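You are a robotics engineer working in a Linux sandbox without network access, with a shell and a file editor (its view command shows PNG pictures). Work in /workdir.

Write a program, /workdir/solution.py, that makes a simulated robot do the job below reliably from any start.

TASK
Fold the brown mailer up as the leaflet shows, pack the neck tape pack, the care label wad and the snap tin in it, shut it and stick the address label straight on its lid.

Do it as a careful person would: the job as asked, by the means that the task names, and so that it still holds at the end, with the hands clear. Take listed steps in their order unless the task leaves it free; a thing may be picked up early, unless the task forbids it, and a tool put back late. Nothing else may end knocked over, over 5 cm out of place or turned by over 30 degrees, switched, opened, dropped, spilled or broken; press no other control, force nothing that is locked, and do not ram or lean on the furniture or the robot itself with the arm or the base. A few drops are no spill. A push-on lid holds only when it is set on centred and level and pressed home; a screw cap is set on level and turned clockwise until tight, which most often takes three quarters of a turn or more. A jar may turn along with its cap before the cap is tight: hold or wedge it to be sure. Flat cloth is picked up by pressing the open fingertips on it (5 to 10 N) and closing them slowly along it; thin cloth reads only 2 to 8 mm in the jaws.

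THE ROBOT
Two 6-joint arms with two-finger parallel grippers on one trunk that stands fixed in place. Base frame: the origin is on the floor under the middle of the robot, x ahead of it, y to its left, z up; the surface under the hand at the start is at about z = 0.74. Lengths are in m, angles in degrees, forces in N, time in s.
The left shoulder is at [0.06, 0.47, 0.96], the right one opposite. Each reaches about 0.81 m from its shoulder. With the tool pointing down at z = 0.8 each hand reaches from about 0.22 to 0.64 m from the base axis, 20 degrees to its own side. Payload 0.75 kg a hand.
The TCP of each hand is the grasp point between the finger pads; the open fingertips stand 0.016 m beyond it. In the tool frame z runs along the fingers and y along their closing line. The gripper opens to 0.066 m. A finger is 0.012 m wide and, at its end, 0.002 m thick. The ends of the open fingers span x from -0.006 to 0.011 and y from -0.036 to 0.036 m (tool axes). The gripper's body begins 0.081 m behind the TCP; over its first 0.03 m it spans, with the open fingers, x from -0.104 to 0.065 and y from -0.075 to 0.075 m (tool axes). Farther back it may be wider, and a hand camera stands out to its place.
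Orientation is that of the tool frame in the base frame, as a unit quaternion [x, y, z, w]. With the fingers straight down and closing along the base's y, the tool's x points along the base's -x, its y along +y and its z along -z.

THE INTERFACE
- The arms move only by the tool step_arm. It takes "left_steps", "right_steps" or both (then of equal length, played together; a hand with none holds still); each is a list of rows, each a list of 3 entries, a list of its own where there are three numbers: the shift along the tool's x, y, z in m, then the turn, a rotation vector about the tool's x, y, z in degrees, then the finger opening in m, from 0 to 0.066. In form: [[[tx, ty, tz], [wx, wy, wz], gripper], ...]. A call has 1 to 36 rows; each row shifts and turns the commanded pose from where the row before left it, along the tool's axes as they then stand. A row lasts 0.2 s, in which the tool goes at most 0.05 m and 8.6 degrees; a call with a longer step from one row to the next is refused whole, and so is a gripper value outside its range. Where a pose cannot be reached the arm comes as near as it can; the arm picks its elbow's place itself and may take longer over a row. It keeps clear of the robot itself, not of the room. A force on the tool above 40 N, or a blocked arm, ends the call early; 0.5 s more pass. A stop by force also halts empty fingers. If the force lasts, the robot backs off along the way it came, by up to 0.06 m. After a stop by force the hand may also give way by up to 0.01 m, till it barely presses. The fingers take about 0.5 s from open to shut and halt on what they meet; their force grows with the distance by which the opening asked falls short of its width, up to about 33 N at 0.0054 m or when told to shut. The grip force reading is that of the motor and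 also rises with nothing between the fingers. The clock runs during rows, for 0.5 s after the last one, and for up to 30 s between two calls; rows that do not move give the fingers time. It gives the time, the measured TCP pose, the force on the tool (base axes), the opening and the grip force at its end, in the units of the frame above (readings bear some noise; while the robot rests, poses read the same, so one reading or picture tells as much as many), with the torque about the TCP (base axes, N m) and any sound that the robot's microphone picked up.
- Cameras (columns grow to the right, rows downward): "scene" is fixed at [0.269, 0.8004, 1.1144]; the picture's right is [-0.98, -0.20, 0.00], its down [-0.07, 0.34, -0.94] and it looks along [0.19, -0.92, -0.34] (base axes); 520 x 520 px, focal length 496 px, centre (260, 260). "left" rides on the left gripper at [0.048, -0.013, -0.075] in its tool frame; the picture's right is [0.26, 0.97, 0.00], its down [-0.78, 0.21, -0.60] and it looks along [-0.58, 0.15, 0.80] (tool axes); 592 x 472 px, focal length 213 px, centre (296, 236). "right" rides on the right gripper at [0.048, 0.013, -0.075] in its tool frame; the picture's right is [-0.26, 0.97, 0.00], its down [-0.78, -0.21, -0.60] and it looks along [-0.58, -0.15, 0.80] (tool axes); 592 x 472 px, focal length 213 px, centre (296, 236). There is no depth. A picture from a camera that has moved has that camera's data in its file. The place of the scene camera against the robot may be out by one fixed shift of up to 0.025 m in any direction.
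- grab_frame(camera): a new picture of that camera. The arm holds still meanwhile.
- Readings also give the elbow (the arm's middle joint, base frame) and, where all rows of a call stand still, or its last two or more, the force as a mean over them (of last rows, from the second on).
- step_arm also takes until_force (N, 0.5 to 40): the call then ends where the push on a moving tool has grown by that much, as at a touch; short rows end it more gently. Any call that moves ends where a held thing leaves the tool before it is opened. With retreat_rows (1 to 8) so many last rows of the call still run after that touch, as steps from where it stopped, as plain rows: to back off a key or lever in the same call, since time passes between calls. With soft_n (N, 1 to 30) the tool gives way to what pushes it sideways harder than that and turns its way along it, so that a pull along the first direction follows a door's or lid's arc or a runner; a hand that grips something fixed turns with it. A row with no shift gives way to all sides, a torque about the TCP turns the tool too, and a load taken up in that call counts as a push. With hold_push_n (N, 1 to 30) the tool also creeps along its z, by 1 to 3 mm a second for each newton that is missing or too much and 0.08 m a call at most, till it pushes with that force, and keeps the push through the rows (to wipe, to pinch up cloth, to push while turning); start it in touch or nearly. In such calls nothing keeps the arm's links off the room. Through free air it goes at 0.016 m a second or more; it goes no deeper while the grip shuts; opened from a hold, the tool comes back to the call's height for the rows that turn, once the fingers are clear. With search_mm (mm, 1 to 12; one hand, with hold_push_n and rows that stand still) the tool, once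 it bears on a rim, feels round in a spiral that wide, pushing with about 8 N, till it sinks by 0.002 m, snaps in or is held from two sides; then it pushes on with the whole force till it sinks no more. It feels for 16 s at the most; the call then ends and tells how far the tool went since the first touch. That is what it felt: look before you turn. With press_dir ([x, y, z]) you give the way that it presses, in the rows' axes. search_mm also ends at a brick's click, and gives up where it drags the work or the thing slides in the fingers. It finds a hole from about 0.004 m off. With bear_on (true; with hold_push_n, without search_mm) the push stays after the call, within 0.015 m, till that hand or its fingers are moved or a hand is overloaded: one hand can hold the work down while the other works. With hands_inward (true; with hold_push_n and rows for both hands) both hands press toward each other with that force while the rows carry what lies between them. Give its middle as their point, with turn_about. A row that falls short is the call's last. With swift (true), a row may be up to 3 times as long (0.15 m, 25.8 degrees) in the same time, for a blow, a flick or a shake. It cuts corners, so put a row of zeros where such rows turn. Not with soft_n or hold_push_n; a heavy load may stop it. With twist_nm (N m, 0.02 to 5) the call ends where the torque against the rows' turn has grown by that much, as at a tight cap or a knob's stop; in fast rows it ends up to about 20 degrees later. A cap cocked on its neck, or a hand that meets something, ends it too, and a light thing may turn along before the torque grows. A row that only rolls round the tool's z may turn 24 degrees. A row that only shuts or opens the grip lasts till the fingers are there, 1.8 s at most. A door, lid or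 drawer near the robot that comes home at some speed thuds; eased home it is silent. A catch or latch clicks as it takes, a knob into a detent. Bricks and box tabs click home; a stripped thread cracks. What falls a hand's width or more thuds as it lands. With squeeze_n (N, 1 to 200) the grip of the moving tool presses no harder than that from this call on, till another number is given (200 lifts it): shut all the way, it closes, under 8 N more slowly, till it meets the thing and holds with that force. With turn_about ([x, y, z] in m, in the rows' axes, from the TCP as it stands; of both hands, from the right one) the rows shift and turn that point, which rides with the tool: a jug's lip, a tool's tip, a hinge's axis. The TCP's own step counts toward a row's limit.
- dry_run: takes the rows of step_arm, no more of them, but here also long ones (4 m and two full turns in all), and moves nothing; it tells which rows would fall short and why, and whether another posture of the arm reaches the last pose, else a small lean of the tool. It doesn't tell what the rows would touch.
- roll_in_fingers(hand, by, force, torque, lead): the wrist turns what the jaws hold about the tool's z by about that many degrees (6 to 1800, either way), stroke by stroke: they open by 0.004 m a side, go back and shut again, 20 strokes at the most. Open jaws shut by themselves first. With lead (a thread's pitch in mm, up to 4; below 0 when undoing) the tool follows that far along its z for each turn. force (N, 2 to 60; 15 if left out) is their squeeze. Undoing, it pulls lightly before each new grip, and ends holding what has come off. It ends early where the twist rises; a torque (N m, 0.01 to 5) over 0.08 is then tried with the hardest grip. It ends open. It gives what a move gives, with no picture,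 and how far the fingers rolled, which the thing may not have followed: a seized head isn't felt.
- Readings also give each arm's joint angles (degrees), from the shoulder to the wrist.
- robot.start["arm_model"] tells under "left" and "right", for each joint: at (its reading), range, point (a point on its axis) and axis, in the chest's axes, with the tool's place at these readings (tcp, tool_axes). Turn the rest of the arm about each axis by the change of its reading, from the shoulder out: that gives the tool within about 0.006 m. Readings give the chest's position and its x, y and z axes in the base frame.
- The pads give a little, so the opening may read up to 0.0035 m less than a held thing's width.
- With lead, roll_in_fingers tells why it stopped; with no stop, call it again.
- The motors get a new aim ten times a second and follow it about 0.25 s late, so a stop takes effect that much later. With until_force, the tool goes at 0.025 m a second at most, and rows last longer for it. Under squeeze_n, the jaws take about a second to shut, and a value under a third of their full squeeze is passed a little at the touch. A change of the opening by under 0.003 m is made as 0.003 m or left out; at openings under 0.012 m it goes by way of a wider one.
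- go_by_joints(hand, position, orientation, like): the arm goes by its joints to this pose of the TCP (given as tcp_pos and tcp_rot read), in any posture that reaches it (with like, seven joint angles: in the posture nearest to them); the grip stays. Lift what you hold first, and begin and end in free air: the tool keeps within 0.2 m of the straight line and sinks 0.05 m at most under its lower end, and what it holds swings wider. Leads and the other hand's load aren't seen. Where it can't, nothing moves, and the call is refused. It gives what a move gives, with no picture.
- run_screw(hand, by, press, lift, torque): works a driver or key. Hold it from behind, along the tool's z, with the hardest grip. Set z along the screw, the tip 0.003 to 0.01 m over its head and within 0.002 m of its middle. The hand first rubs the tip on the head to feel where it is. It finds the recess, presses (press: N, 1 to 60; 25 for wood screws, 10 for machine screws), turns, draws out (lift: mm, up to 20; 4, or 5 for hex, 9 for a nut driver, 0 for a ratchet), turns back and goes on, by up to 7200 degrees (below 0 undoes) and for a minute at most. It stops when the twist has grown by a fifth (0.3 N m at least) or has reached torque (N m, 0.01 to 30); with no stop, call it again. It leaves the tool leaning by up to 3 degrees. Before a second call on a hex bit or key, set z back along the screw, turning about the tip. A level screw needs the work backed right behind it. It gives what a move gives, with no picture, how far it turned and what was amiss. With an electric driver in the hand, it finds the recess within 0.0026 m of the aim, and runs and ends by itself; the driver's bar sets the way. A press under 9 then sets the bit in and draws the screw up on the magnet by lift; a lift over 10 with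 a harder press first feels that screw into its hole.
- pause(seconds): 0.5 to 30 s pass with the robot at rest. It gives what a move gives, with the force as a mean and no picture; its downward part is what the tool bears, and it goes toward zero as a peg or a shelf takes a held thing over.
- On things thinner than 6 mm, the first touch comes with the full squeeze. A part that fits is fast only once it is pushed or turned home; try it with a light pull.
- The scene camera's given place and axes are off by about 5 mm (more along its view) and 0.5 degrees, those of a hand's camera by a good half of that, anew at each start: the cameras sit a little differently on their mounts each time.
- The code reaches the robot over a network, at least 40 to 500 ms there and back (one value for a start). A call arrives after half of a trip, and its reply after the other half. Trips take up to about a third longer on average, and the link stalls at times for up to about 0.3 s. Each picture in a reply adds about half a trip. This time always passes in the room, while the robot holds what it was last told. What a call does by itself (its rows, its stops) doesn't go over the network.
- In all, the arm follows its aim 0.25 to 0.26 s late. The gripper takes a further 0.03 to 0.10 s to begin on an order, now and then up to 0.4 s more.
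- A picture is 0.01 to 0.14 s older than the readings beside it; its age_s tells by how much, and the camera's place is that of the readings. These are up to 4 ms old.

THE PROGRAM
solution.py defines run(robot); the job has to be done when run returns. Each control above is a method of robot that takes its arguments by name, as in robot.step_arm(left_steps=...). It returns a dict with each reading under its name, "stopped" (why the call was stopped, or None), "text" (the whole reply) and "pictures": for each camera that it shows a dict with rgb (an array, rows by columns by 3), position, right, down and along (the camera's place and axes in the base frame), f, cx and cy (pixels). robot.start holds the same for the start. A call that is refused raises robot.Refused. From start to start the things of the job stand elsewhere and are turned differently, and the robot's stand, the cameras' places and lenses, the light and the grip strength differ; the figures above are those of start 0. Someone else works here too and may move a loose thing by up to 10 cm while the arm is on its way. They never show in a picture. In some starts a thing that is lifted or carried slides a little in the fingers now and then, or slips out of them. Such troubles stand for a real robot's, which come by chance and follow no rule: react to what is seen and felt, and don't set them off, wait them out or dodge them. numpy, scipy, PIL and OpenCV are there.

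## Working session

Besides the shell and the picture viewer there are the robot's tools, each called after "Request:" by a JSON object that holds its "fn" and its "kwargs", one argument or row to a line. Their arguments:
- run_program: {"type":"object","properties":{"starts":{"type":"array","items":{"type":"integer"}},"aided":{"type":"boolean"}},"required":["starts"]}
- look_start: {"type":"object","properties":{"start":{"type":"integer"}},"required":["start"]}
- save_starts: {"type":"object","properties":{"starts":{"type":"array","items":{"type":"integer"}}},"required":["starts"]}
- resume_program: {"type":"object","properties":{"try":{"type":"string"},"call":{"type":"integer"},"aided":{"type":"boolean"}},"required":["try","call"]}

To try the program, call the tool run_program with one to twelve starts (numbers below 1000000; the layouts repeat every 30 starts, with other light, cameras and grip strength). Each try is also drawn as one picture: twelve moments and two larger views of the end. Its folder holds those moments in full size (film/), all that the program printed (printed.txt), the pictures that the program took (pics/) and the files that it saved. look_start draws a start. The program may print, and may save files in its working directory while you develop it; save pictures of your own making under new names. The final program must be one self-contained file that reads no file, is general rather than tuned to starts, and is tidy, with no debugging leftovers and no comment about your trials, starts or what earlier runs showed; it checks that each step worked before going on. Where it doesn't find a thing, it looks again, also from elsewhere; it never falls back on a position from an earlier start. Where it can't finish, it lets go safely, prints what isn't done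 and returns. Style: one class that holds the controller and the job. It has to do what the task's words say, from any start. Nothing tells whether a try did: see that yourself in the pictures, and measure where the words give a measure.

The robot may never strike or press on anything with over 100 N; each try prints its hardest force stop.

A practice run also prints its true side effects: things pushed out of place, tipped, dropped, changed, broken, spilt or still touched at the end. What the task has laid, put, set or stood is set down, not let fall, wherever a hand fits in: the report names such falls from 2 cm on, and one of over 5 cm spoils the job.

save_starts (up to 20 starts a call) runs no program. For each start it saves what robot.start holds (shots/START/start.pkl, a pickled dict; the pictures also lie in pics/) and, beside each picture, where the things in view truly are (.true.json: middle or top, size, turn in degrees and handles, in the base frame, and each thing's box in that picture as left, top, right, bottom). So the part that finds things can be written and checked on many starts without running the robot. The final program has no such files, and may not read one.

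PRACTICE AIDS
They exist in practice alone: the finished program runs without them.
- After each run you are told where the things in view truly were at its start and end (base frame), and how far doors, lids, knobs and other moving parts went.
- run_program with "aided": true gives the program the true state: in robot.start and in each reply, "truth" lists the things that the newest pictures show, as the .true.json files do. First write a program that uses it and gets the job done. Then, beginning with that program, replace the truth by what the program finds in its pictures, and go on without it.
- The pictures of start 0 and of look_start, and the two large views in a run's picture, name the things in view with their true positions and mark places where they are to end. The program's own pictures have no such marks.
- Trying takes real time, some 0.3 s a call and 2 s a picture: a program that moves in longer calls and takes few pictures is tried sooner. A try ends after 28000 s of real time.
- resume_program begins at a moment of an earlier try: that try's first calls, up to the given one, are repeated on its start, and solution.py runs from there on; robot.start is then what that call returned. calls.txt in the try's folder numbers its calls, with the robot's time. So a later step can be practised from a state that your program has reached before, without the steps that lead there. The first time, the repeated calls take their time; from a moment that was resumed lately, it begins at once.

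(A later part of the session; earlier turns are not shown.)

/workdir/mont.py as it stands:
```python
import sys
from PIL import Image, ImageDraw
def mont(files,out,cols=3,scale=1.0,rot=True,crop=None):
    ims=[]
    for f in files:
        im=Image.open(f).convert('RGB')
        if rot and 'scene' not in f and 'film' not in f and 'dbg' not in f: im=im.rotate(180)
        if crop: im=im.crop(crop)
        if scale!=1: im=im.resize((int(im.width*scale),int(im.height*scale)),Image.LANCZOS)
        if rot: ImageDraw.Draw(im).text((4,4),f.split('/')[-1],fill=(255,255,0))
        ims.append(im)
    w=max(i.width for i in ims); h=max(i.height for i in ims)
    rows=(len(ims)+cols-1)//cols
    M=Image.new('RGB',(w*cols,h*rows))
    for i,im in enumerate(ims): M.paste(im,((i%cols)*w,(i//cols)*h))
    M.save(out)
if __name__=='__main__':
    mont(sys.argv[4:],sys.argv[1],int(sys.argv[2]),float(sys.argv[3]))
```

```bash
cd /workdir && cat src/c_see.py
```

```text
    # ---------------------------------------------------------------- the mailer's shape

    def prepare_model(self):
        """Sample points along all panel edges, and a map of which panel covers each place of the blank."""
        self.cover = np.zeros((1000, 1000), np.uint8)
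        points, normals, owners = [], [], []
        outlines = [(i, panel.outline, 1) for i, panel in enumerate(PANELS.values())] + [(0, s, -1) for s in SLOTS]
        for index, outline, way in outlines:
            corners = np.round((outline[:, ::-1] * 2000 + (500, 300)) * 16).astype(np.int32)
            cv2.fillPoly(self.cover, [corners], index + 1 if way > 0 else 0, shift=4)
            way *= np.sign(cv2.contourArea(outline.astype(np.float32), True))
            for a, b in zip(outline, np.roll(outline, -1, 0)):
                length = np.linalg.norm(b - a)
                if length > 0.006:
                    along = (b - a) / length
                    for x in np.linspace(0.002, length - 0.002, int(length / 0.003)):
                        points.append([*(a + along * x), CARD / 2])
                        normals.append([way * along[1], -way * along[0], 0])
                        owners.append(index)
        self.edge = (np.array(points), np.array(normals), np.array(owners))
        cells = np.argwhere(self.cover[::14, ::14]) * 14
        inside = np.c_[(cells - (300, 500)) / 2000, np.full(len(cells), CARD / 2)]
        self.face = (np.vstack([inside, points[::2]]), np.r_[self.cover[tuple(cells.T)] - 1, owners[::2]])

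    @staticmethod
    def folded(angles, box=None):
        """For each panel the rotation and shift that take the flat blank's points to the box frame (or the room)."""
        frames = {}
        for name, panel in PANELS.items():
            if panel.parent is None:
                tilt, heel = ry(angles.get("floor", 0.0)), PANELS["back"].hinge
                shift = heel - tilt @ heel + UP * angles.get("lift", 0.0) / 1000
                frames[name] = (tilt, shift) if box is None else (rz(box[2]) @ tilt, rz(box[2]) @ shift + (*box[:2], TABLE))
                continue
            turn, shift = frames[panel.parent]
            fold = rot(np.array([panel.out[1], -panel.out[0], 0]) * angles.get(name, 0.0))
            frames[name] = (turn @ fold, shift + turn @ (panel.hinge - fold @ panel.hinge))
        return frames

    def depth_of_card(self, frames, eye, rays):
        """How far along each ray the nearest panel lies (inf where there is none), and which it is."""
        nearest, which = np.full(len(rays), np.inf), np.full(len(rays), -1)
        for index, (turn, shift) in enumerate(frames.values()):
            start, way = turn.T @ (eye - shift), rays @ turn
            for height in (0.0, CARD):
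                reach = (height - start[2]) / np.where(abs(way[:, 2]) < 1e-6, 1e-6, way[:, 2])
                cell = np.clip((start[:2] + way[:, :2] * reach[:, None]) * 2000 + (300.5, 500.5), 0, 999).astype(int)
                hit = (self.cover[cell[:, 0], cell[:, 1]] == index + 1) & (reach > 0) & (reach < nearest)
                nearest[hit], which[hit] = reach[hit], index
        return nearest, which

    def to_room(self, point):
        return np.array([*self.box[:2], TABLE]) + rz(self.box[2]) @ np.asarray(point, float)

    def to_box(self, point):
        return (point - np.array([*self.box[:2], TABLE])) @ rz(self.box[2])

    # ---------------------------------------------------------------- pictures

    @staticmethod
    def given_axes(picture):
        return Rotation.from_matrix(np.stack([picture[k] for k in ("right", "down", "along")], 1)).as_matrix()

    def camera_pose(self, view, errors=None):
        hand = view["camera"]
        if hand == "scene":  #D
            return view["position"], self.given_axes(view)  #D
        errors = self.errors[hand] if errors is None else errors
        p, turn = self.true_pose(hand, view["q"], errors)
        place, axes = self.mount[hand]
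        return p + turn @ (place + errors[12:15]), turn @ rot(errors[15:18]) @ axes

    def look(self, camera):
        """A new picture with the camera's true pose and the layers that the fits need."""
        view = dict(self.robot.grab_frame(camera=camera)["pictures"][camera], camera=camera)
        if camera in HANDS:
            place, axes = self.mount[camera]
            turn = self.given_axes(view) @ axes.T
            view["q"] = self.solve(camera, view["position"] - turn @ place, turn, self.joints(camera))
            view["gap"] = self.reading[f"{camera}_finger_gap"]
        view["pose"] = self.camera_pose(view)
        return self.with_layers(view)

    @staticmethod
    def with_layers(view):
        rgb = cv2.GaussianBlur(view["rgb"].astype(np.float32), (0, 0), 0.7)
        dark = cv2.morphologyEx((rgb.max(-1) < 60).astype(np.uint8), cv2.MORPH_OPEN, np.ones((7, 7), np.uint8))
        view.update(blue=rgb[..., 2], brown=(rgb[..., 0] - rgb[..., 2]) / (rgb.sum(-1) + 30),
                    dark=cv2.dilate(dark, np.ones((7, 7), np.uint8)))
        grey = np.percentile(view["brown"][view["dark"] == 0], 15) if (view["dark"] == 0).any() else 0.0
        view["card"] = np.clip((view["brown"] - grey - 0.085) / 0.03, -1, 1) * (view["dark"] == 0)
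        return view

    @staticmethod
    def project(view, points, pose=None):
        """Pixels (column, row) and depth of points in the room."""
        eye, axes = pose or view["pose"]
        local = (points - eye) @ axes
        pixels = view["f"] * local[..., :2] / np.maximum(local[..., 2:], 1e-3) + (view["cx"] - 0.5, view["cy"] - 0.5)
        return pixels, local[..., 2]

    @staticmethod
    def rays(view, pixels, pose=None):
        flat = (np.asarray(pixels, float) - (view["cx"] - 0.5, view["cy"] - 0.5)) / view["f"]
        return unit(np.concatenate([flat, np.ones_like(flat[..., :1])], -1) @ (pose or view["pose"])[1].T)

    @staticmethod
    def sample(layer, pixels, order=1):
        return map_coordinates(layer, [pixels[..., 1], pixels[..., 0]], order=order, mode="nearest")

    def in_sight(self, view, pixels, depth, margin=3):
        rows, columns = view["dark"].shape
        return (depth > 0.02) & np.all((pixels > margin) & (pixels < (columns - margin - 1, rows - margin - 1)), -1)

    def place_points(self, frames, points, owners):
        turns, shifts = (np.array(part) for part in zip(*frames.values()))
        return np.einsum("nij,nj->ni", turns[owners], points) + shifts[owners]

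    def match_outline(self, view, frames, radius, pose=None):
        """Finds the card's outline against its background within so many pixels of where the model has it."""
        pose = pose or view["pose"]
        points, normals, owners = self.edge

        def seen(flat):
            return self.project(view, self.place_points(frames, flat, owners), pose)

        pixels, depth = seen(points)
        across = unit(seen(points + np.cross(normals, UP) * 1e-4)[0] - pixels)[:, ::-1] * (-1, 1)
        across *= np.sign(((seen(points + normals * 1e-4)[0] - pixels) * across).sum(1))[:, None]
        points = points + np.sign(((seen(points + UP * 1e-4)[0] - pixels) * across).sum(1))[:, None] * UP * CARD / 2
        pixels, depth = seen(points)
        keep = self.in_sight(view, pixels, depth)
        for gap in (1.2, 3.0):
            beside = self.rays(view, pixels + across * gap, pose)
            keep &= np.isinf(self.depth_of_card(frames, pose[0], beside)[0])
        points, owners, pixels, across = points[keep], owners[keep], pixels[keep], across[keep]
        steps = np.arange(-radius - 3, radius + 3.01, 0.5)
        line = pixels[:, None] + across[:, None] * steps[:, None]
        blue, brown, dark = self.sample(view["blue"], line), self.sample(view["brown"], line), self.sample(view["dark"], line, 0)
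        slope, steps = blue[:, 7:-5] - blue[:, 5:-7], steps[6:-6]
        fading = np.maximum(brown[:, :-12] - brown[:, 12:], brown[:, 2:-10] - brown[:, 8:-4])
        score = slope * (fading > 0.04) * (dark[:, 6:-6] == 0) * (1 - 0.3 * abs(steps) / radius)
        each, best = np.arange(len(score)), score.argmax(1)
        found = (score[each, best] > 4) & (best > 0) & (best < len(steps) - 1)
        best = np.clip(best, 1, len(steps) - 2)
        a, b, c = (slope[each, best + k] for k in (-1, 0, 1))
        offset = steps[best] + 0.5 * np.clip(0.5 * (a - c) / np.minimum(a - 2 * b + c, -1e-6), -1, 1)
        share = found.sum() / (10 + (dark.max(1) == 0).sum())
        return points[found], owners[found], (pixels + across * offset[:, None])[found], across[found], share

    @staticmethod
    def adjust(misfit, x, spread, noise=None, rounds=3, prior=None):
        """Gauss-Newton with a prior; with a noise level the misfits are weighed robustly. Gives x and its information."""
        prior = np.zeros(len(x)) if prior is None else prior
        for _ in range(rounds):
            r = misfit(x)
            slopes = np.stack([(misfit(x + step) - r) / 0.01 for step in np.diag(spread * 0.01)], 1)
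            weight = np.ones(len(r)) if noise is None else 1 / (1 + (r / noise) ** 2) / (2 * noise) ** 2
            information = slopes.T @ (slopes * weight[:, None]) + np.eye(len(x))
            x = x - spread * np.linalg.solve(information, slopes.T @ (weight * r) + (x - prior) / spread)
        return x, information / np.outer(spread, spread)

    @staticmethod
    def climb(score, x, steps):
        """The nearby x with the best score, found by ever smaller steps."""
        best = score(x)
        for scale in (1, 0.5, 0.25):
            for _ in range(12):
                tried = x + np.vstack([np.diag(steps), -np.diag(steps)]) * scale
                scores = [score(y) for y in tried]
                if max(scores) <= best:
                    break
                x, best = tried[np.argmax(scores)], max(scores)
        return x

    def fit_camera(self, view, roughly):
        """The camera's pose as the mailer's outline tells it, with its information, or None."""
        frames, (eye, axes) = self.folded(self.angles, self.box), self.camera_pose(view)
        spread = np.repeat((0.01, 3.0), 3)

        def at(y):
            return eye + y[:3], rot(y[3:]) @ axes

        x = np.zeros(6)
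        if roughly:
            x = self.climb(lambda y: self.agreement([{**view, "pose": at(y)}], self.angles, self.box)
                           - 150 * ((y / spread) ** 2).sum(), x, spread * 0.7)
        for radius in (14, 9, 6, 4, 3, 2):
            points, owners, pixels, across, share = self.match_outline(view, frames, radius, at(x))
            if len(points) < 60:
                return None
            placed = self.place_points(frames, points, owners)

            def misfit(y):
                return ((self.project(view, placed, at(y))[0] - pixels) * across).sum(1)

            x, information = self.adjust(misfit, x, spread, radius / 4, 4)
        view["share"] = share, np.median(abs(misfit(x)))  #D
        return (*at(x), information) if share > 0.65 and np.median(abs(misfit(x))) < 0.5 else None

    def fit_mailer(self, views, names=(), shift=0.004, give=10.0, radii=(10, 6, 3, 2)):
        """Refines the mailer's place and the named folds from its outline. Returns how much of the outline fits."""
        start = np.r_[self.box, [self.angles[n] for n in names]]
        spread = np.r_[shift, shift, shift * 400, np.full(len(names), give)]
        x = start.copy()

        def frames_at(y):
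            return self.folded({**self.angles, **dict(zip(names, y[3:]))}, y[:3])

        for radius in radii:
            matches = [self.match_outline(view, frames_at(x), radius) for view in views]

            def misfit(y):
                frames = frames_at(y)
                return np.concatenate([((self.project(view, self.place_points(frames, points, owners))[0] - pixels)
                                        * across).sum(1) for view, (points, owners, pixels, across, _) in zip(views, matches)])

            x = self.adjust(misfit, x, spread, max(radius / 4, 0.7), prior=start)[0]
        self.box = x[:3]
        self.angles.update(zip(names, x[3:]))
        return max(match[-1] for match in matches)

    def silhouette(self, view, frames, names=PANELS):
        """Which pixels these panels cover."""
        eye, axes = view["pose"]
        mask = np.zeros(view["dark"].shape, np.uint8)
        for name in names:
            turn, shift = frames[name]
            outline = PANELS[name].outline
            local = (np.c_[outline, np.full(len(outline), CARD / 2)] @ turn.T + shift - eye) @ axes
            corners = []
            for a, b in zip(local, np.roll(local, -1, 0)):
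                if a[2] > NEAR:
                    corners.append(a)
                if (a[2] > NEAR) != (b[2] > NEAR):
                    corners.append(a + (b - a) * (NEAR - a[2]) / (b[2] - a[2]))
            if corners:
                corners = np.array(corners)
                pixels = view["f"] * corners[:, :2] / corners[:, 2:] + (view["cx"] - 0.5, view["cy"] - 0.5)
                cv2.fillPoly(mask, [np.round(pixels * 4).astype(np.int32)], 1, shift=2)
        return mask

    def agreement(self, views, angles, box):
        """Brown pixels less other pixels under the mailer's silhouette."""
        frames = self.folded(angles, box)
        return sum(float(view["card"][self.silhouette(view, frames) > 0].sum()) for view in views)

    def seek_mailer(self, views):
        """Rough place of the mailer from its silhouette, when it is not where it was."""
        def score(box):
            return self.agreement(views, self.angles, box)

        grid = np.stack(np.meshgrid(*[np.arange(-2, 3)] * 3), -1).reshape(-1, 3) * (0.045, 0.045, 15)
        best = sorted(self.box + grid, key=score)[-4:]
        self.box = max((self.climb(score, box, (0.02, 0.02, 7)) for box in best), key=score)

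    def scan_folds(self, views, ranges, step=5.0):
        """Rough folds from the silhouette: each named fold is tried over its range, twice round."""
        for name, (low, high) in list(ranges.items()) * min(2, len(ranges)):
            tried = np.arange(low, high + step / 2, step)
            scores = np.array([self.agreement(views, {**self.angles, name: angle}, self.box) for angle in tried])
            self.angles[name] = tried[np.argmax(scores - 3 * abs(tried - self.angles.get(name, 0.0)))]

    # ---------------------------------------------------------------- finding the blank and calibrating on it

    def top_view(self, view, layer, corner, size, cell, height):
        """A layer of the picture as seen from above on a level plane, and where it is in sight."""
        x, y = np.meshgrid(corner[0] + cell * np.arange(size[0]), corner[1] + cell * np.arange(size[1]), indexing="ij")
        pixels, depth = self.project(view, np.stack([x, y, np.full_like(x, height)], -1))
        maps = np.clip(pixels, -10, 2000).astype(np.float32)
        return cv2.remap(layer, maps, None, cv2.INTER_LINEAR), self.in_sight(view, pixels, depth)

    def find_blank(self, views):
        """Rough place of the flat blank: where its shape covers the most brown and the least of the table."""
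        corner, cell, evidence = np.array([-0.2, -0.8]), 0.004, np.zeros((320, 400), np.float32)
        for view in views:
            brown, seen = self.top_view(view, view["brown"], corner, evidence.shape, cell, TABLE + CARD)
            seen &= self.top_view(view, view["dark"], corner, evidence.shape, cell, TABLE + CARD)[0] == 0
            if seen[80:220, 100:300].sum() > 500:
                low, high = np.percentile(brown[80:220, 100:300][seen[80:220, 100:300]], (15, 97))
                evidence += seen * np.clip((brown - (low + high) / 2) / max(high - low, 0.05) * 4, -1, 1)
        best = (-np.inf,)
        for yaw in range(-180, 180, 3):
            shape = np.zeros((161, 161), np.float32)
            for panel in PANELS.values():
                cv2.fillPoly(shape, [np.round((panel.outline @ rz(yaw)[:2, :2].T / cell + 80)[:, ::-1]).astype(np.int32)], 1)
            shape = 2 * shape - cv2.dilate(shape, np.ones((9, 9), np.uint8))
            _, score, _, (column, row) = cv2.minMaxLoc(cv2.matchTemplate(evidence, shape, cv2.TM_CCORR))
            best = max(best, (score / (shape > 0).sum(), *(corner + cell * (np.array([row, column]) + 80)), yaw))
        self.box = np.array(best[1:])
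        return best[0] > 0.6

    def sight_on_blank(self, view, roughly):
        """Notes with the picture where the camera stood against the blank."""
        fit = self.fit_camera(view, roughly)
        if fit is None:
            return False
        back = np.kron(np.eye(2), rz(-self.box[2]))
        doubt = back @ np.linalg.inv(fit[2]) @ back.T + np.diag([0.0003] * 3 + [0.06] * 3) ** 2
        view["sighting"] = (self.to_box(fit[0]), rz(-self.box[2]) @ fit[1], np.linalg.inv(np.linalg.cholesky(doubt)))
        return True

    def calibrate(self, views):
        """Solves for both arms' errors and the blank's place from the sightings. Returns each one's misfit."""
        n = len(ARM_SPREAD)
        known = {}

        def misfit(x):
            parts = []
            for index, view in enumerate(views):
                errors = x[:n] if view["camera"] == "left" else x[n:2 * n]
                key = (index, errors.tobytes())
                if key not in known:
                    known[key] = self.camera_pose(view, errors)
                eye, axes = known[key]
                place, turn, weight = view["sighting"]
                back = rz(-x[-1])
                skew = np.degrees(cv2.Rodrigues(back @ axes @ turn.T)[0].ravel())
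                parts.append(weight @ np.r_[back @ (eye - (*x[-3:-1], TABLE)) - place, skew])
            return np.concatenate(parts)

        x = np.r_[self.errors["left"], self.errors["right"], self.box]
        spread = np.r_[ARM_SPREAD, ARM_SPREAD, 0.05, 0.05, 10]
        x = self.adjust(misfit, x, spread, rounds=2, prior=np.r_[np.zeros(2 * n), self.box])[0]
        self.errors, self.box = {"left": x[:n], "right": x[n:2 * n]}, x[-3:]
        for h in HANDS:
            p, turn = self.true_pose(h, self.planned[h])
            self.aim[h] = self.aim[h]._replace(p=p + TIP * turn[:, 2], turn=turn)
        return np.linalg.norm(misfit(x).reshape(-1, 6), axis=1)
```

```bash
cd /workdir && cat runs/106_start10/out.txt | cut -c1-250; cat runs/106_start10/calls.txt | cut -c1-150; grep -B8 -A3 SETBACK runs/106_start14/out.txt | cut -c1-250; for s in 7 8; do grep -B8 -A1 SETBACK runs/106_start$s/out.txt | cut -c1-250; done
```

```text
ERROR Setback('the left hand cannot reach [ 0.3 -0.   0.8]') run:2114 > nextstep:2113 > go:2096 > find_everything:1927 > survey:1087 > sight_blank:1071 > move:398 > rows_to:362
1 1.5 s go_by_joints
2 2.9 s go_by_joints
3 4.1 s step_arm
4 4.2 s grab_frame
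5 4.3 s grab_frame
6 6.2 s step_arm
7 11.6 s step_arm
8 11.7 s grab_frame
9 13.7 s step_arm
10 13.8 s grab_frame
11 16.1 s step_arm
12 16.1 s grab_frame
[288] see box [0.319, -0.022, 0.741] -5 t0 F=91 B=87 L=-31? lfe=86 lbe=86 rfe=85 rbe=86 lw=11? | l[ -2.6 215.6  49.3] F[-4  4  2] r[  3.  -34.5   3.5] F[ 3  4 16]
      fit 0.9 [321.1 -22.7  -4.5] {}
[294] see box [0.319, -0.026, 0.741] -5 t0 F=91 B=87 L=-31? lfe=86 lbe=86 rfe=85 rbe=86 lt=2 li=15 lw=11? | l[ -2.2 189.1  74.9] F[ 4 -5 -4] r[  1.7 -33.3   3.4] F[ 0 -2 18]
      fit 0.84 [322.3 -26.3  -4.5] {'left inner': 17.7}
    pinch side flap 3.0
[299] raised box [0.317, -0.025, 0.741] -4 t0 F=90 B=87 L=-31? lfe=89 lbe=89 rfe=85 rbe=86 lo=84 lt=1 li=10 lw=11 | l[ -2.6  99.1 110.9] F[-4 10 -2] r[  0.5 -32.    3.4] F[-1 -1 16]
[304] see box [0.317, -0.025, 0.741] -4 t0 F=90 B=87 L=-31 lfe=87 lbe=87 rfe=85 rbe=86 lo=52? lt=3? li=16 lw=11? | l[ -2.6 223.8 131.8] F[ 0 -2  2] r[  3.5 -32.5   3.4] F[ 0 -2 17]
      fit 0.3 [319.1 -25.6  -4.1] {'left outer': 44.3, 'left inner': 20.0}
    SETBACK the mailer is not as it should be
[314] see box [0.317, -0.024, 0.741] -4 t0 F=90? B=87? L=-31? lfe=87 lbe=87 rfe=85 rbe=86 lo=42 lt=3 li=16 lw=11 | l[-15.9 193.7 167.8] F[0 0 3] r[ -18.8 -188.9  170.1] F[ 8  3 -1]
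      fit 0.92 [318.9 -28.2  -4. ] {'left outer': 39.6, 'left top': 9.2, 'left inner': 10.9}
    STAGE 'roll_left_wall') [318.9 -28.2  -4. ] ('left ease', 16)
    STAGE 'roll_left_wall') [327.3 -25.5   2.6] ('left ease', 14)
    pinch back ear 1.8
[240] seated box [0.325, -0.023, 0.741] 3 t0 F=89 B=90 L=-32 lfe=85 lbe=87 rfe=84? rbe=87? lw=13 rw=1 | l[ -9.   93.2 107.3] F[ 4 -7 -4] r[ -17.1 -187.6  172. ] F[-3  0  1]
[247] see box [0.325, -0.023, 0.741] 3 t0 F=89 B=90 L=-32? lfe=85 lbe=87? rfe=84 rbe=87 lw=13? rw=1? | l[ -1.3 212.8  49.1] F[-5  5  2] r[  3.  -34.5   4.5] F[ 3  4 13]
      fit 0.94 [328.9 -26.9   2.7] {}
[253] see box [0.325, -0.027, 0.741] 3 t0 F=89 B=90 L=-32? lfe=85 lbe=87? rfe=84 rbe=86 lo=3 lt=1 lw=13 rw=1? | l[  0.3 189.6  76.4] F[ 7 -6 -4] r[  1.4 -33.4   4.8] F[ 0 -2 17]
      fit 0.82 [330.8 -30.2   3. ] {'left inner': 13.8}
    pinch side flap 0.0
    SETBACK the left hand missed the side flap
[266] see box [0.328, -0.041, 0.741] 2 t0 F=88? B=90? L=-31? lfe=84 lbe=87? rfe=84 rbe=86 lo=3? lt=2 lw=13 rw=1 | l[-23.  205.5 167.7] F[ 4 -3 -2] r[ -20.3 -175.2  169.8] F[2 0 5]
    STAGE 'roll_left_wall') [319.7  41.9   0.8] ('left ease', 8)
    pinch back ear 1.8
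[253] seated box [0.323, 0.043, 0.741] 1 t0 F=92 B=91 L=-32 lfe=86 lbe=86 rfe=86? rbe=86? lw=14 | l[-11.1  94.5 106.1] F[ 4 -8 -3] r[ -20.5 -190.4  171.4] F[ 3  2 -2]
[260] see box [0.323, 0.043, 0.741] 1 t0 F=92 B=91 L=-32 lfe=86? lbe=86 rfe=86 rbe=86 lw=14? | l[  2.2 211.7  49.7] F[-5  4  2] r[  2.8 -36.2   2.9] F[ 3  5 14]
      fit 0.88 [321.5  41.5   1.4] {}
[269] see box [0.323, 0.038, 0.741] 1 t0 F=92 B=91 L=-32? lfe=86 lbe=86? rfe=86 rbe=86 lo=1 lw=14? | l[ -4.3 188.7  76.1] F[ 6 -5 -4] r[  1.7 -36.5   3.1] F[ 1 -1 17]
      fit 0.77 [322.5  39.3   1.5] {'left inner': 25.1}
    pinch side flap 0.0
    SETBACK the left hand missed the side flap
[282] see box [0.323, 0.039, 0.741] 1 t0 F=90? B=90? L=-31? lfe=86 lbe=86 rfe=86 rbe=86 lw=14 | l[-19.2 192.1 169. ] F[ 6 -3 -3] r[ -14.9 -188.2  169.5] F[ 2 -1  3]
```

```bash
cd /workdir && for s in 0 1 5 6 7 8 9 12 13 14 17; do echo -n "start $s: "; grep -E "fit .*\{'(left wing|left inner|right inner|right wing)': [-0-9.]+\}" runs/106_start$s/out.txt | sed -E "s/.*\{'([a-z]+) ([a-z]+)': ([-0-9.]+)\}/\1\2=\3/" | tr '\n' ' '; echo; done; echo; cat runs/106_start*/out.txt | grep -E "^ +fit" | awk '{print $2}' | sort -n | uniq -c | head -30 | tr '\n' ';'; echo; cat runs/106_start*/out.txt | grep -E "^ +fit 0\.[1-6]" | cut -c1-150 | sort | head -50
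```

```text
start 0: leftwing=-0.6 leftwing=3.0 leftwing=25.0 leftinner=18.3 rightinner=16.5 
start 1: leftwing=20.7 leftinner=18.4 rightinner=17.8 
start 5: leftwing=5.4 leftwing=25.0 leftinner=20.6 rightinner=16.3 
start 6: leftwing=-0.0 leftwing=0.5 leftwing=2.4 leftwing=26.0 leftinner=18.5 rightinner=19.1 
start 7: leftwing=18.5 leftinner=13.8 leftinner=23.0 rightinner=17.2 
start 8: leftwing=1.1 leftwing=24.9 leftinner=25.1 leftinner=25.7 rightinner=19.1 
start 9: leftwing=-0.3 leftwing=-0.5 leftwing=-0.5 leftwing=1.0 leftwing=27.5 
start 12: leftwing=2.6 leftwing=28.8 leftinner=20.9 rightinner=10.9 
start 13: leftwing=0.4 leftwing=15.5 leftinner=9.0 leftinner=9.9 leftinner=11.6 rightinner=17.6 
start 14: leftwing=16.2 leftinner=17.7 rightinner=18.7 
start 17: leftwing=0.1 leftwing=1.6 leftwing=28.4 leftinner=15.9 rightinner=19.1 

     14 0;      1 0.3;      1 0.38;      1 0.49;      1 0.53;      1 0.54;      1 0.58;      2 0.59;      1 0.6;      3 0.62;      3 0.64;      1 0.65;      4 0.67;      1 0.68;      3 0.69;      3 0.7;      4 0.71;      2 0.72;      2 0.73;      3 0.74;      1 0.75;      1 0.76;      7 0.77;      7 0.78;      3 0.79;      5 0.8;      5 0.81;      5 0.82;      9 0.83;      6 0.84;
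      fit 0.3 [319.1 -25.6  -4.1] {'left outer': 44.3, 'left inner': 20.0}
      fit 0.38 [323.6  73.6   0.1] {'front': 90.0}
      fit 0.49 [329.4  60.    2.3] {'front': 140.0}
      fit 0.53 [330.2 107.5  -4.9] {'front': 70.7, 'back': 63.6}
      fit 0.54 [319.3 -23.2  -4. ] {'left outer': 42.1, 'left inner': 5.0}
      fit 0.58 [377.8  76.3 -27.8] {}
      fit 0.59 [333.1  45.4   3.5] {'front': 85.8, 'back': 63.2}
      fit 0.59 [367.9 123.1  -0.4] {'right outer': 40.8, 'right inner': 10.5}
      fit 0.6 [327.2   3.1  -2. ] {'front': 89.0, 'back': 61.0}
      fit 0.62 [321.9  54.    1.7] {'front': 92.3}
      fit 0.62 [325.3 105.4  -5.4] {'front': 90.0}
      fit 0.62 [327.6  44.8   2.4] {'front': 91.1}
      fit 0.64 [327.4  49.5   2.3] {'front': 83.6, 'back': 61.8}
      fit 0.64 [328.1  54.3  -3.8] {'front': 72.9, 'back': 61.4}
      fit 0.64 [328.3   2.1  -0.3] {'left outer': 38.1, 'left inner': 12.5}
      fit 0.65 [322.1  35.2   0.9] {'left inner': 25.7}
      fit 0.67 [315.7  73.6  -2.3] {'front': 89.6}
      fit 0.67 [330.9  50.5  -3.6] {'front': 134.6}
      fit 0.67 [333.2 101.7  -4.2] {'front': 133.9}
      fit 0.67 [335.2 -14.5   0.3] {'front': 87.9, 'back': 61.4}
      fit 0.68 [329.6 -24.9   2.7] {'front': 81.9, 'back': 62.2}
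      fit 0.69 [323.1  41.4   1.2] {'front': 89.0, 'back': 58.6}
      fit 0.69 [331.5  -2.9  -0.9] {'front': 134.8}
      fit 0.69 [350.5  22.2  -5. ] {'right outer': 40.1, 'right inner': 13.8}
```

```bash
cd /workdir && cat dev.py seq.py pic.sh | cut -c1-220
```

```text
import pickle as _pk, time as _time, os as _os
np.set_printoptions(linewidth=220, suppress=True, precision=1)
class Spy:
    strict=False
    def __init__(s, robot):
        s.r=robot; s.start=robot.start; s.Refused=robot.Refused; s.n=0; s.truth={}; s.last=robot.start; s.note(robot.start); s.pics=0; s.job=None
    def note(s, r):
        for t in r.get('truth') or []: s.truth[t['name'].replace('brown mailer ','')]=dict(t,n=s.n)
    def __getattr__(s, name):
        f=getattr(s.r,name)
        def g(**k):
            r=f(**k); s.n+=1; s.note(r); s.last=r
            if s.job is not None and name!='grab_frame': s.job.trace(r,name,k)
            if r.get('stopped'):
                say('  STOP',s.n,name,r['stopped'][:110])
                if s.strict and 'left the tool' not in r['stopped']: raise SystemExit
            for line in r['text'].split('\n'):
                if not line.startswith(('time_s','left_','right_','chest','left joints','right joints','taken','stopped','stops so far')): say('  text',s.n,line[:160])
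            return r
        return g
_trace=open('trace.txt','w')
_out=open('out.txt','w')
def say(*a):
    import builtins; builtins.print(*a,file=_out,flush=True)
print=say
SHORT={'front wall':'F','back wall':'B','lid':'L','tuck flap':'T','left front ear':'lfe','left back ear':'lbe','right front ear':'rfe','right back ear':'rbe','left outer wall':'lo','left wall top':'lt','left inner wall':
LONG={'front wall':'front','back wall':'back','lid':'lid','tuck flap':'tuck','left outer wall':'left outer','left wall top':'left top','left inner wall':'left inner','right outer wall':'right outer','right wall top':'rig
class Dev(MailerJob):
    quiet=[k for k in SHORT if False]
    def __init__(s, robot, state=None):
        s.spy=Spy(robot); s.k=0; s.clicks=0; s.adrift=set(); s.way_back={}; s.rehearsal=None; s.spy.job=s
        if state is None: super().__init__(s.spy)
        else:
            d=_pk.load(open(state,'rb')); s.__dict__.update({k:Aim(*v[1:]) if isinstance(v,tuple) and isinstance(v[0],str) and v[0]=='Aim' else v for k,v in d['d'].items()}); s.aim={h:Aim(*a) for h,a in s.aim.items()}; s
    def mark(s, name):
        d={k:v for k,v in s.__dict__.items() if k not in('robot','spy','cover','edge','face','distances','k')}
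        d['aim']={h:tuple(a) for h,a in s.aim.items()}
        d={k:('Aim',)+tuple(v) if isinstance(v,Aim) else v for k,v in d.items()}
        d['reading']={k:v for k,v in s.reading.items() if k!='pictures'}
        _pk.dump(dict(d=d,n=s.spy.n,truth=s.spy.truth),open(f'{name}.pkl','wb')); say('MARK',name,'call',s.spy.n,'t',s.reading['time_s'])
    def tell(s, tag=''):
        T=s.spy.truth; m=T.get('brown mailer'); o=''
        if m: o+=f"box {m['centre']} {m['yaw']+90:.0f} t{m['tilt']} "
        o+=' '.join(f"{SHORT[k]}={t['now']:.0f}"+('' if t['n']==s.spy.n else '?') for k,t in sorted(T.items(),key=lambda kv:list(SHORT).index(kv[0]) if kv[0] in SHORT else 0) if k in SHORT and abs(t["now"])>0.7 and k not
        say(f'[{s.spy.n}]',tag,o,'|',' '.join(f"{h[0]}{s.to_box(s.tip(h)[0])*1000} F{np.round(s.force(h)).astype(int)}" for h in HANDS if s.tip(h)[0][2]<0.96))
    def snap(s, tag, *cams):
        if s.rehearsal is not None: return
        n0=s.spy.n; vs=[s.look(c) for c in cams or ('scene',)]; s.keep(vs,tag)
        for t in s.spy.truth.values():
            if t['n']>n0: t['n']=s.spy.n
        s.tell(tag); return vs
    def true_angles(s):
        for k,t in s.spy.truth.items():
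            if k in SHORT: s.angles[LONG.get(k,k)]=t['now']
    def force(s,h): return np.array(s.reading[f'{h}_wrist_force'])
    def say(s,*a):
        if s.rehearsal is None: say('   ',*a)
    def seen(s,views,names=(),share=0):
        s.keep(views,'see'); n0=s.spy.n-len(views)
        for t in s.spy.truth.values():
            if t['n']>n0: t['n']=s.spy.n
        s.tell('see'); say('      fit',round(share,2),s.box*(1000,1000,1),{k:round(float(s.angles[k]),1) for k in names or ()})
        _pk.dump(([{k:v for k,v in w.items() if k not in('blue','brown','dark','card')} for w in views],s.box,dict(s.angles),dict(s.spy.truth)),open(f'view{s.spy.n}.pkl','wb'))
    def keep(s,views,tag):
        for v in views:
            s.k+=1; im=v['rgb'] if v['camera']=='scene' else v['rgb'][::-1,::-1]
            im=np.ascontiguousarray(im[...,::-1]); cv2.putText(im,f'{s.k} {tag} {s.spy.n}',(6,18),0,0.6,(0,255,255),2); cv2.imwrite(f's{s.k:03d}.png',im)
    def truth_obstacles(s,T=None):
        T=T or s.spy.truth; s.places={}; s.white=getattr(s,'white',{})
        for n,k in (('label','address label'),('board','snap tin'))+tuple((n,n) for n in BERTHS):
            if k in T: s.places[n]=np.array([*T[k]['centre'][:2],T[k]['yaw']])
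        s.map_room()
    def found(s,views,name,place,share):
        s.keep(views,name[:5]); t=s.spy.truth.get({'label':'address label','board':'trim board'}.get(name,name))
        say(f'[{s.spy.n}] find',name,s.shares[:2],place*(1000,1000,1),'err',t and np.r_[1000*(place[:2]-t['centre'][:2]),wrap(place[2]-t['yaw'],180)],t and (t['centre'][2],t['tilt'],s.spy.n-t['n']))
        _pk.dump(([{k:v for k,v in w.items() if k not in('blue','brown','dark','card')} for w in views],s.box,dict(s.angles),dict(s.spy.truth),dict(s.mount),dict(s.white),dict(s.places)),open(f'find{s.spy.n}.pkl','wb'))
    def dump(s,views,tag):
        s.keep(views,tag)
        _pk.dump(([{k:v for k,v in w.items() if k not in('blue','brown','dark','card')} for w in views],s.box,dict(s.angles),dict(s.spy.truth),dict(s.mount),dict(s.white),{h:tuple(s.tip(h))+(s.reading[f'{h}_finger_gap'],
    def trace(s,r,name,k):
        import traceback
        s.reading=r; fn=[f.name for f in traceback.extract_stack() if f.name not in('g','send','move','play','play_both','trace','run','go','<lambda>','perform','<module>','reach')][-2:]
        o=f"{s.spy.n} t{r['time_s']:.0f} {'>'.join(fn)} "
        for h in HANDS:
            if f'{h}_steps' in k or k.get('hand')==h or name=='pause':
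                p,t=s.tip(h); o+=f"{h[0]}x{len(k.get(h+'_steps',()))} {1000*s.to_box(p)} F{np.round(s.force(h)).astype(int)} g{1000*r[h+'_finger_gap']:.1f} "
        _trace.write(o+(r['stopped'] or '')[:200]+'\n'); _trace.flush()
NAMES=['cal','walls','lbe','lears','rbe','ears','left','right','lwing','wings','packed','shut','done']
def go(robot,state=None,last=None):
    j=Dev(robot,state); j.way_back=dict(j.way_back)
    at=NAMES.index(_os.path.basename(state)[:-4])+1 if state else 0
    for n,(_,f) in list(zip(NAMES,j.steps()))[at:]:
        f()
        if n=='done': j.snap('end','scene','left','right')
        j.mark(n)
        if n==last: break
    return j
def which(robot):
    import glob
    t=robot.start['time_s']
    if t==0: return None
    for f in sorted(glob.glob('/workdir/runs/*/out.txt'))[::-1]:
        for m in re.finditer(r'MARK (\w+) call \d+ t ([\d.]+)',open(f).read()):
            if -0.1<t-float(m[2])<3:
                p=_os.path.dirname(f)+f'/{m[1]}.pkl'
                if np.allclose(_pk.load(open(p,'rb'))['d']['reading']['left_tcp_pos'],robot.start['left_tcp_pos'],atol=0.002): return p
    raise RuntimeError('no mark')
def nextstep(robot,n=99):
    p=which(robot)
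    return go(robot,p,NAMES[min(len(NAMES)-1,(NAMES.index(_os.path.basename(p)[:-4]) if p else -1)+n)])
#!/bin/bash
# pic.sh TRY first last [cols scale]
cd /workdir; python3 - "$@" <<'P'
import sys,glob
from mont import mont
a=sys.argv[1:]; F=sorted(glob.glob(f'runs/{a[0]}/s[0-9]*.png') or glob.glob(f'runs/{a[0]}*/s[0-9]*.png'))
if ',' in a[1]: F=[F[int(i)-1] for i in a[1].split(',') if i]
else:
    i,j=int(a[1]),int(a[2]); F=F[i:] if i<0 else F[i-1:j]
mont(F,'dbg/a.png',int(a[3]) if len(a)>3 else 4,float(a[4]) if len(a)>4 else 0.7,rot=False)
P
```

```bash
cd /workdir && sed -n '/^7[3-9] /,/^127 /p' runs/106_start9/trace.txt | cut -c1-150; grep -n "" /dev/null; ./pic.sh 106_start9 13 22 5 0.45
```

```text
73 t165 press_on>travel rx13 [146.8 -59.2  57.5] F[-7 -9  1] g0.0 
74 t167 lift_wing>press_on rx4 [165.2 -29.7  11.9] F[ -9 -11   3] g0.0 
75 t169 lift_wing>press_on rx4 [164.3 -31.1   7.8] F[14 16 19] g0.0 
76 t170 press_on>relax rx1 [163.7 -31.2   7.6] F[ 2  0 16] g0.0 
77 t174 pry>travel lx18 [182.2 123.   52.2] F[-9  4  1] g39.7 
79 t177 lift_wing>pry lx4 [178.7 118.6  11.9] F[-7  4  2] g39.7 
80 t178 pry>settle lx2 [182.4 117.5  12.1] F[-2  2  3] g39.7 
81 t179 pry>settle lx2 [182.7 119.   11.8] F[-4  1  2] g39.7 
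82 t181 lift_wing>pry lx5 [181.8 120.5   5.9] F[ 7 -4 17] g38.6 
83 t185 lift_wing>pry lx16 [184.7 112.9   8.5] F[ 3  8 -3] g42.0 
84 t187 lift_wing>pry lx7 [172.2  86.1  36.3] F[-7  6  2] g39.7 
85 t189 lift_wing>pry lx3 [180.6 103.6  66.8] F[ 8 -5 -4] g39.7 
87 t191 pry>travel lx2 [180.4 122.   48.2] F[ 2 -1  3] g39.7 
89 t193 lift_wing>pry lx4 [182.3 121.5  11.3] F[-2  1  2] g39.7 
90 t195 lift_wing>pry lx5 [182.4 122.9   6.1] F[10 -6 12] g38.3 
91 t199 lift_wing>pry lx16 [184.4 114.2   7.7] F[-1 13 -5] g42.3 
92 t202 lift_wing>pry lx7 [172.2  84.4  39.9] F[-8  6  1] g39.7 
93 t203 lift_wing>pry lx3 [182.9 104.3  66.2] F[ 8 -5 -4] g39.7 
95 t205 pry>travel lx2 [184.  124.5  48.9] F[ 3 -2  3] g39.7 
97 t207 lift_wing>pry lx4 [182.1 124.3  11.1] F[-2  1  2] g39.7 
98 t209 pry>settle lx2 [183.8 123.   10.8] F[-4  3  2] g39.7 
99 t210 pry>settle lx2 [181.4 120.5  11.2] F[ 1 -1 -3] g39.7 
100 t211 pry>settle lx2 [182.1 121.1  12.7] F[ 5 -3 -4] g39.7 
101 t213 lift_wing>pry lx5 [181.5 121.6   6.2] F[ 2 -2 10] g38.0 
102 t217 lift_wing>pry lx16 [182.9 114.1   7.3] F[ 6 10 -5] g42.3 
103 t220 lift_wing>pry lx7 [170.1  82.8  40.6] F[-8  5  2] g39.7 
104 t221 lift_wing>pry lx3 [178.1 107.1  66.2] F[ 9 -5 -3] g39.7 
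106 t223 pry>travel lx2 [177.9 126.6  48.7] F[ 2 -1  3] g39.7 
108 t225 lift_wing>pry lx4 [179.2 119.   11.7] F[-7  4  3] g39.7 
109 t227 pry>settle lx2 [183.2 118.7  11.1] F[-3  2  2] g39.7 
110 t228 pry>settle lx2 [181.8 120.6  11.1] F[ 1  0 -1] g39.7 
111 t230 lift_wing>pry lx5 [182.9 121.4   5.9] F[ 9 -4 12] g38.3 
112 t234 lift_wing>pry lx16 [182.8 114.8   7.1] F[ 2 12 -4] g42.3 
113 t236 lift_wing>pry lx7 [172.   84.8  40.4] F[-9  6  1] g39.7 
114 t238 lift_wing>pry lx3 [182.4 103.2  68.2] F[ 9 -5 -2] g39.7 
116 t240 pry>travel lx2 [179.6 124.2  49. ] F[ 2 -2  4] g39.7 
118 t242 lift_wing>pry lx4 [180.8 123.8   9.4] F[-2  2  2] g39.7 
119 t244 pry>settle lx2 [182.1 123.1   9.9] F[-1  1 -5] g39.7 
120 t245 pry>settle lx2 [182.8 122.5  12.9] F[ 0 -1 -4] g39.7 
121 t246 pry>settle lx2 [183.4 122.7  13.5] F[ 5 -3 -2] g39.7 
122 t248 lift_wing>pry lx5 [181.8 123.3   6.1] F[-1  1 12] g39.1 
123 t252 lift_wing>pry lx16 [182.4 114.8   7.2] F[ 0 13 -4] g42.3 
124 t254 lift_wing>pry lx7 [173.2  86.8  38.7] F[-8  8  1] g40.0 
125 t256 lift_wing>pry lx3 [184.5 103.1  70. ] F[ 8 -5 -4] g39.7 
127 t258 lift_wing>let_up rx3 [164.5 -23.8  15.2] F[ 5  5 -4] g0.0 
```

View /workdir/dbg/a.png

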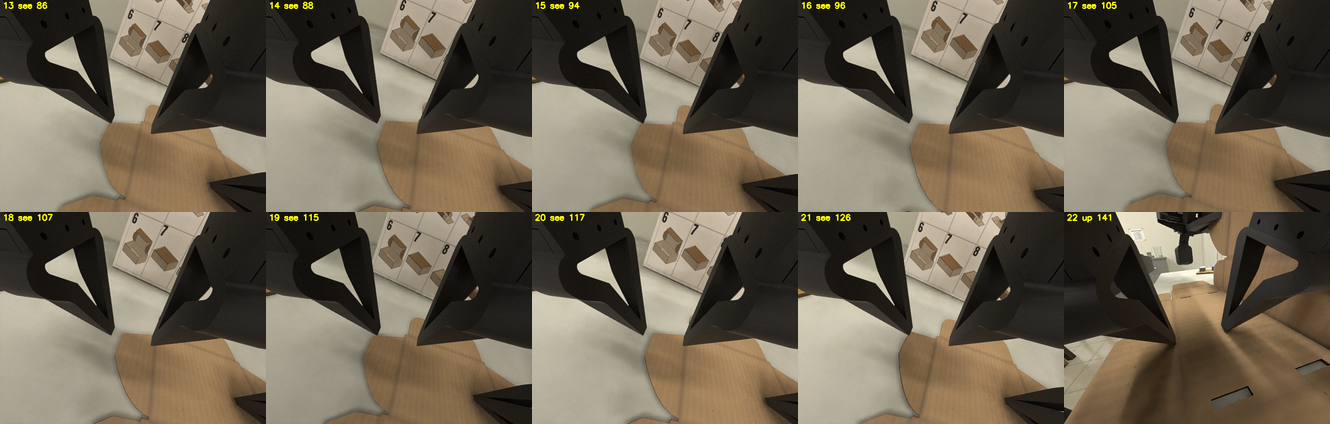

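```bash
cd /workdir && cat src/c_things.py src/g_pack.py
```

```text
    # ---------------------------------------------------------------- finding the loose things

    @staticmethod
    def table_colour(view):
        """The colour of the bare table, which fills the near part of a picture from above."""
        pixels = view["rgb"][:150][view["card"][:150] < -0.9]
        return np.median(pixels[pixels.sum(1) >= np.median(pixels.sum(1))], 0)

    def hidden(self, view, height):
        """Which pixels the camera's own fingers cover, or card that stands higher than this."""
        rows, columns = view["dark"].shape
        rays = self.rays(view, np.stack(np.meshgrid(np.arange(2, columns, 4), np.arange(2, rows, 4)), -1))
        depth = self.depth_of_card(self.folded(self.angles, self.box), view["pose"][0], rays.reshape(-1, 3))[0]
        covered = view["pose"][0][2] + np.minimum(depth.reshape(rays.shape[:2]), 9) * np.minimum(rays[..., 2], -0.1) > height
        mask = cv2.resize(covered.astype(np.uint8), (columns, rows), interpolation=cv2.INTER_NEAREST)
        for side in (-1, 1):
            finger = (FINGER + (0, view["gap"] / 2, TIP)) * (1, side, 1)
            pixels, depth = self.project(view, finger, self.mount[view["camera"]])
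            cv2.fillConvexPoly(mask, cv2.convexHull(np.round(pixels[depth > 0.004]).astype(np.int32)), 1)
        return cv2.dilate(mask, np.ones((15, 15), np.uint8))

    def tint(self, view, colour):
        """How much of a colour each pixel has, with the print on things closed over."""
        rgb = cv2.GaussianBlur(view["rgb"].astype(np.float32), (0, 0), 0.7) / self.white[view["camera"]].astype(np.float32)
        red, green, blue = np.moveaxis(rgb / (rgb.sum(-1, keepdims=True) + 0.3), -1, 0)
        layer = {"blue": np.clip((blue - red) / 0.25, 0, 1),
                 "olive": np.clip(np.minimum((green - blue - 0.02) / 0.05, (green - red + 0.025) / 0.035), 0, 1),
                 "any": np.clip(abs(red - blue) / 0.08, 0, 1) * (self.silhouette(view, self.folded(self.angles, self.box)) == 0),
                 "white": rgb.min(-1)}[colour]
        return cv2.morphologyEx(layer, cv2.MORPH_CLOSE, np.ones((5, 5), np.uint8))

    def ground(self, name, place):
        """How high over the table a thing stands at this place."""
        in_box = np.all(abs(self.to_box(np.r_[place[:2], 0])[:2]) < (0.056, 0.09))
        if name == "label":
            return LID_TOP if in_box else FEEDER[2] / 1000
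        if in_box:
            return CARD
        board, size = self.places.get("board"), np.array(THINGS["board"].size) / 1000
        on_board = name != "board" and board is not None and np.all(abs((place - board) @ rz(board[2]))[:2] < size[:2] / 2)
        return size[2] * on_board

    @staticmethod
    def solid(name, place, ground=0.0, sides=False):
        """Points that span a thing's top, or its top and sides."""
        length, width, height = THINGS[name].size
        round_it = np.arange(0, 360, 20)
        rim = np.c_[cos(round_it), sin(round_it)] if length == width else np.array([(1, 1), (1, -1), (-1, -1), (-1, 1)])
        rim = (rim * (length, width) / 2000) @ rz(place[2])[:2, :2].T + place[:2]
        return np.vstack([np.c_[rim, np.full(len(rim), TABLE + ground + level / 1000)] for level in (height, 0)[:1 + sides]])

    def contrast(self, view, layer, hidden, points, reach):
        """How much a layer falls off across the outline of these points, all round; nan where it is out of sight."""
        pixels, depth = self.project(view, points)
        hull = cv2.convexHull(np.clip(pixels, -2000, 2000).astype(np.float32))[:, 0]
        hull = np.vstack([hull, hull[:1]])
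        run = np.r_[0, np.cumsum(np.linalg.norm(np.diff(hull, axis=0), axis=1))]
        ends = np.stack([np.interp(np.linspace(0, run[-1], 81), run, hull[:, i]) for i in (0, 1)], -1)
        middles, outward = (ends[1:] + ends[:-1]) / 2, unit(np.diff(ends, axis=0))[:, ::-1] * (reach, -reach)
        inside, outside = (self.sample(layer, middles + way * outward) for way in (-1, 1))
        seen = self.in_sight(view, middles, depth.min()) & (self.sample(hidden, middles, 0) == 0)
        return np.where(seen, (inside - outside) / np.maximum(inside, 0.6), np.nan)

    def candidates(self, views, layers, name, middle, radius):
        """The few places within a radius where, seen from above, a thing's shape stands out best."""
        cell, (length, width, height) = 0.003, THINGS[name].size
        half = int(np.hypot(length, width) / 2000 / cell) + 5
        count = int(radius / cell) + half
        grid = (middle[:2] - count * cell, (2 * count + 1,) * 2, cell, TABLE + self.ground(name, middle) + height / 1000)
        total, weight = np.zeros((2, *grid[1]), np.float32)
        for view, (layer, hidden) in zip(views, layers):
            top, seen = self.top_view(view, layer, *grid)
            seen &= self.top_view(view, hidden, *grid)[0] == 0
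            total, weight = total + top * seen, weight + seen
        mean, seen, found = total / np.maximum(weight, 1), np.minimum(weight, 1), []
        for yaw in range(0, 180 if length != width else 1, 10):
            shape = np.zeros((2 * half + 1,) * 2, np.float32)
            rim = self.solid(name, np.array([0, 0, yaw]))[:, 1::-1] / cell + half
            cv2.fillConvexPoly(shape, cv2.convexHull(np.round(rim).astype(np.int32)), 1)
            ring = cv2.dilate(shape, np.ones((7, 7), np.uint8)) - shape
            inside, around, shown, shown_around = (cv2.matchTemplate(top, mask / mask.sum(), cv2.TM_CCORR)
                                                   for top in (mean, seen) for mask in (shape, ring))
            score = inside - shown * around / (shown_around + 0.01)
            for _ in range(3):
                _, best, _, (column, row) = cv2.minMaxLoc(score)
                found.append((best, np.r_[grid[0] + cell * (np.array([row, column]) + half), yaw]))
                cv2.circle(score, (column, row), 12, -1, -1)
        kept = []
        for _, place in sorted(found, key=lambda candidate: -candidate[0]):
            if all(np.linalg.norm((place - other)[:2]) > 0.03 for other in kept):
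                kept.append(place)
        return kept[:4]

    def find(self, views, name, middle, radius):
        """Where a thing lies, as x, y and yaw, or None. Its sides may be in shade and show no colour."""
        (_, _, height), colour = THINGS[name]
        above = TABLE + self.ground(name, middle) + height / 1000 + 0.015
        layers = [(self.tint(view, colour), self.hidden(view, above)) for view in views]

        def contrasts(place, ground, sides, reach):
            points = self.solid(name, place, ground, sides)
            return np.concatenate([self.contrast(view, *layer, points, reach) for view, layer in zip(views, layers)])

        fits = []
        for place, sides in product(self.candidates(views, layers, name, np.array(middle, float), radius),
                                    {False, colour != "white"}):
            for reach in (5.0, 2.5, 1.5):
                ground = self.ground(name, place)
                place = self.climb(lambda x: np.nansum(np.tanh(2 * contrasts(x, ground, sides, reach))), place,
                                   np.array([0.001, 0.001, 1.5]) * reach)
            edges = contrasts(place, ground, sides, 2.0)
            fits.append(((edges > (0.1 if colour == "white" else 0.3)).sum() / max(np.isfinite(edges).sum(), 50), place))
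        share, place = max(fits, key=lambda fit: fit[0])
        self.shares = sorted(round(float(fit[0]), 2) for fit in fits)[::-1]  #D
        self.found(views, name, place, share)  #D
        return np.r_[place[:2], wrap(place[2] + 90, 180) - 90] if share > 0.75 else None

    # ---------------------------------------------------------------- packing

    @staticmethod
    def item_grip(lean, gap=0.0):
        """The fingers astride an item, in the item's frame: the origin under its middle, x along it."""
        return pose((2, 0, 6.5), facing(0, lean), gap)

    def item_aim(self, name):
        """The lean and aim at which the left hand takes an item most easily, across its width."""
        place, (length, width, _) = self.places[name], THINGS[name].size
        foot = (*place[:2], TABLE + self.ground(name, place))
        headings = np.arange(0, 360, 30) if length == width else place[2] + np.array([0, 180])
        grips = [(lean, moved(self.item_grip(lean, min(66, width + 22)), rz(heading), foot))
                 for lean in (17, 6, 28) for heading in headings]
        return max(grips, key=lambda grip: min(self.comfort("left", grip[1], drawn_back(grip[1], 0.07)), 30)
                   - 1.2 * abs(grip[0] - 17))

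    def holds(self, name):
        return self.rehearsal is not None or 1000 * self.reading["left_finger_gap"] > THINGS[name].size[1] / 2

    def pick(self, name):
        """Takes an item, following it if it is moved meanwhile. Returns the lean of the grip, or None."""
        lean, aim = self.item_aim(name)
        if self.rehearsal is not None:
            self.elsewhere += [aim, drawn_back(aim, 0.07)]
            return lean
        self.travel("left", drawn_back(aim, 0.07)._replace(gap=OPEN))
        for height, most in ((0.03, 0.02), (0.0, 0.006)):
            self.settle("left", within=0.002)
            gone = self.spot("left", name)
            if gone > most:
                self.move({"left": shifted(self.aim["left"], UP * 0.04)})
                if gone == np.inf:
                    self.locate("left", name)
                return None
            place, heading = self.places[name], np.degrees(np.arctan2(*aim.turn[1::-1, 2]))
            heading += 0 if name == "snap tin" else wrap(place[2] - heading, 180)
            aim = moved(self.item_grip(lean, 1000 * aim.gap), rz(heading), (*place[:2], TABLE + self.ground(name, place)))
            self.move({"left": drawn_back(aim, height)}, speed=0.05)
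        gap = self.grip("left", 0, wait=6, squeeze_n=14)
        self.say("held", name, lean, gap)  #D
        if not self.holds(name):
            self.grip("left", 66, squeeze_n=200)
        self.way_back["left"] = [shifted(self.aim["left"], UP * 0.09), self.aim["left"]]
        self.move({"left": shifted(self.aim["left"], UP * 0.07)}, speed=0.06)
        return lean if self.aim["left"].gap == 0 and self.holds(name) else None

    def stow(self, name, lean):
        """Sets the item down in the box; near a side wall it is tilted so that the fingers clear that wall."""
        (berth, tilt), width = BERTHS[name], THINGS[name].size[1]
        edge = np.array([0, -np.sign(tilt) * width / 2000, 0])
        ahead = np.interp(lean, (17, 28), (0.005, 0.012))
        down = moved(self.item_grip(lean), rx(tilt), edge - rx(tilt) @ edge + (ahead, berth / 1000, CARD))
        over = shifted(down, down.turn[:, 2] * 0.085 / down.turn[2, 2] * (0.4, 1, 1))
        self.reach("left", pose((-20, 160, 100), facing(-10, 20)), speed=0.15)
        for aim, speed in ((over, 0.1), (drawn_back(down, 0.03), 0.05), (drawn_back(down, 0.012), 0.04)):
            if not self.holds(name):
                return False
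            self.play("left", aim, speed=speed)
        self.settle("left")
        self.play("left", pushing(down, 0, 0, -2), speed=0.02, free=False, wait=1)
        self.snap("down", "left", "right")  #D
        self.grip("left", width + 8, squeeze_n=200)
        self.play("left", drawn_back(down, 0.02)._replace(gap=None), speed=0.03)
        self.play("left", over._replace(gap=None), speed=0.08)
        return True

    def packed(self, name):
        """Looks into the box, and notes where the item lies there."""
        if self.rehearsal is not None:
            return True
        self.reach("left", pose((-25, 25, 130), facing(0, 22), 66))
        place = self.find([self.look("left")], name, self.box, 0.09)
        if place is not None and self.ground(name, place) == CARD:
            self.say("in box", name, 1000 * self.to_box(np.r_[place[:2], 0])[:2], wrap(place[2] - self.box[2], 180))  #D
            return True
        return False

    def pack_item(self, name):
        for _ in range(7):
            lean = self.pick(name)
            stowed = lean is not None and self.stow(name, lean)
            self.way_back.clear()
            if lean is None:
                continue
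            if self.packed(name):
                return
            if self.seek("left", name):
                return self.check(stowed, f"the {name} was dropped and not found again")
        raise Setback(f"the {name} could not be put in the box")

    def pack(self):
        self.stand_by("right")
        for name in [name for name in BERTHS if name in self.places]:
            self.pack_item(name)
            self.places = {other: place for other, place in self.places.items() if other != name}
        self.observe()
```

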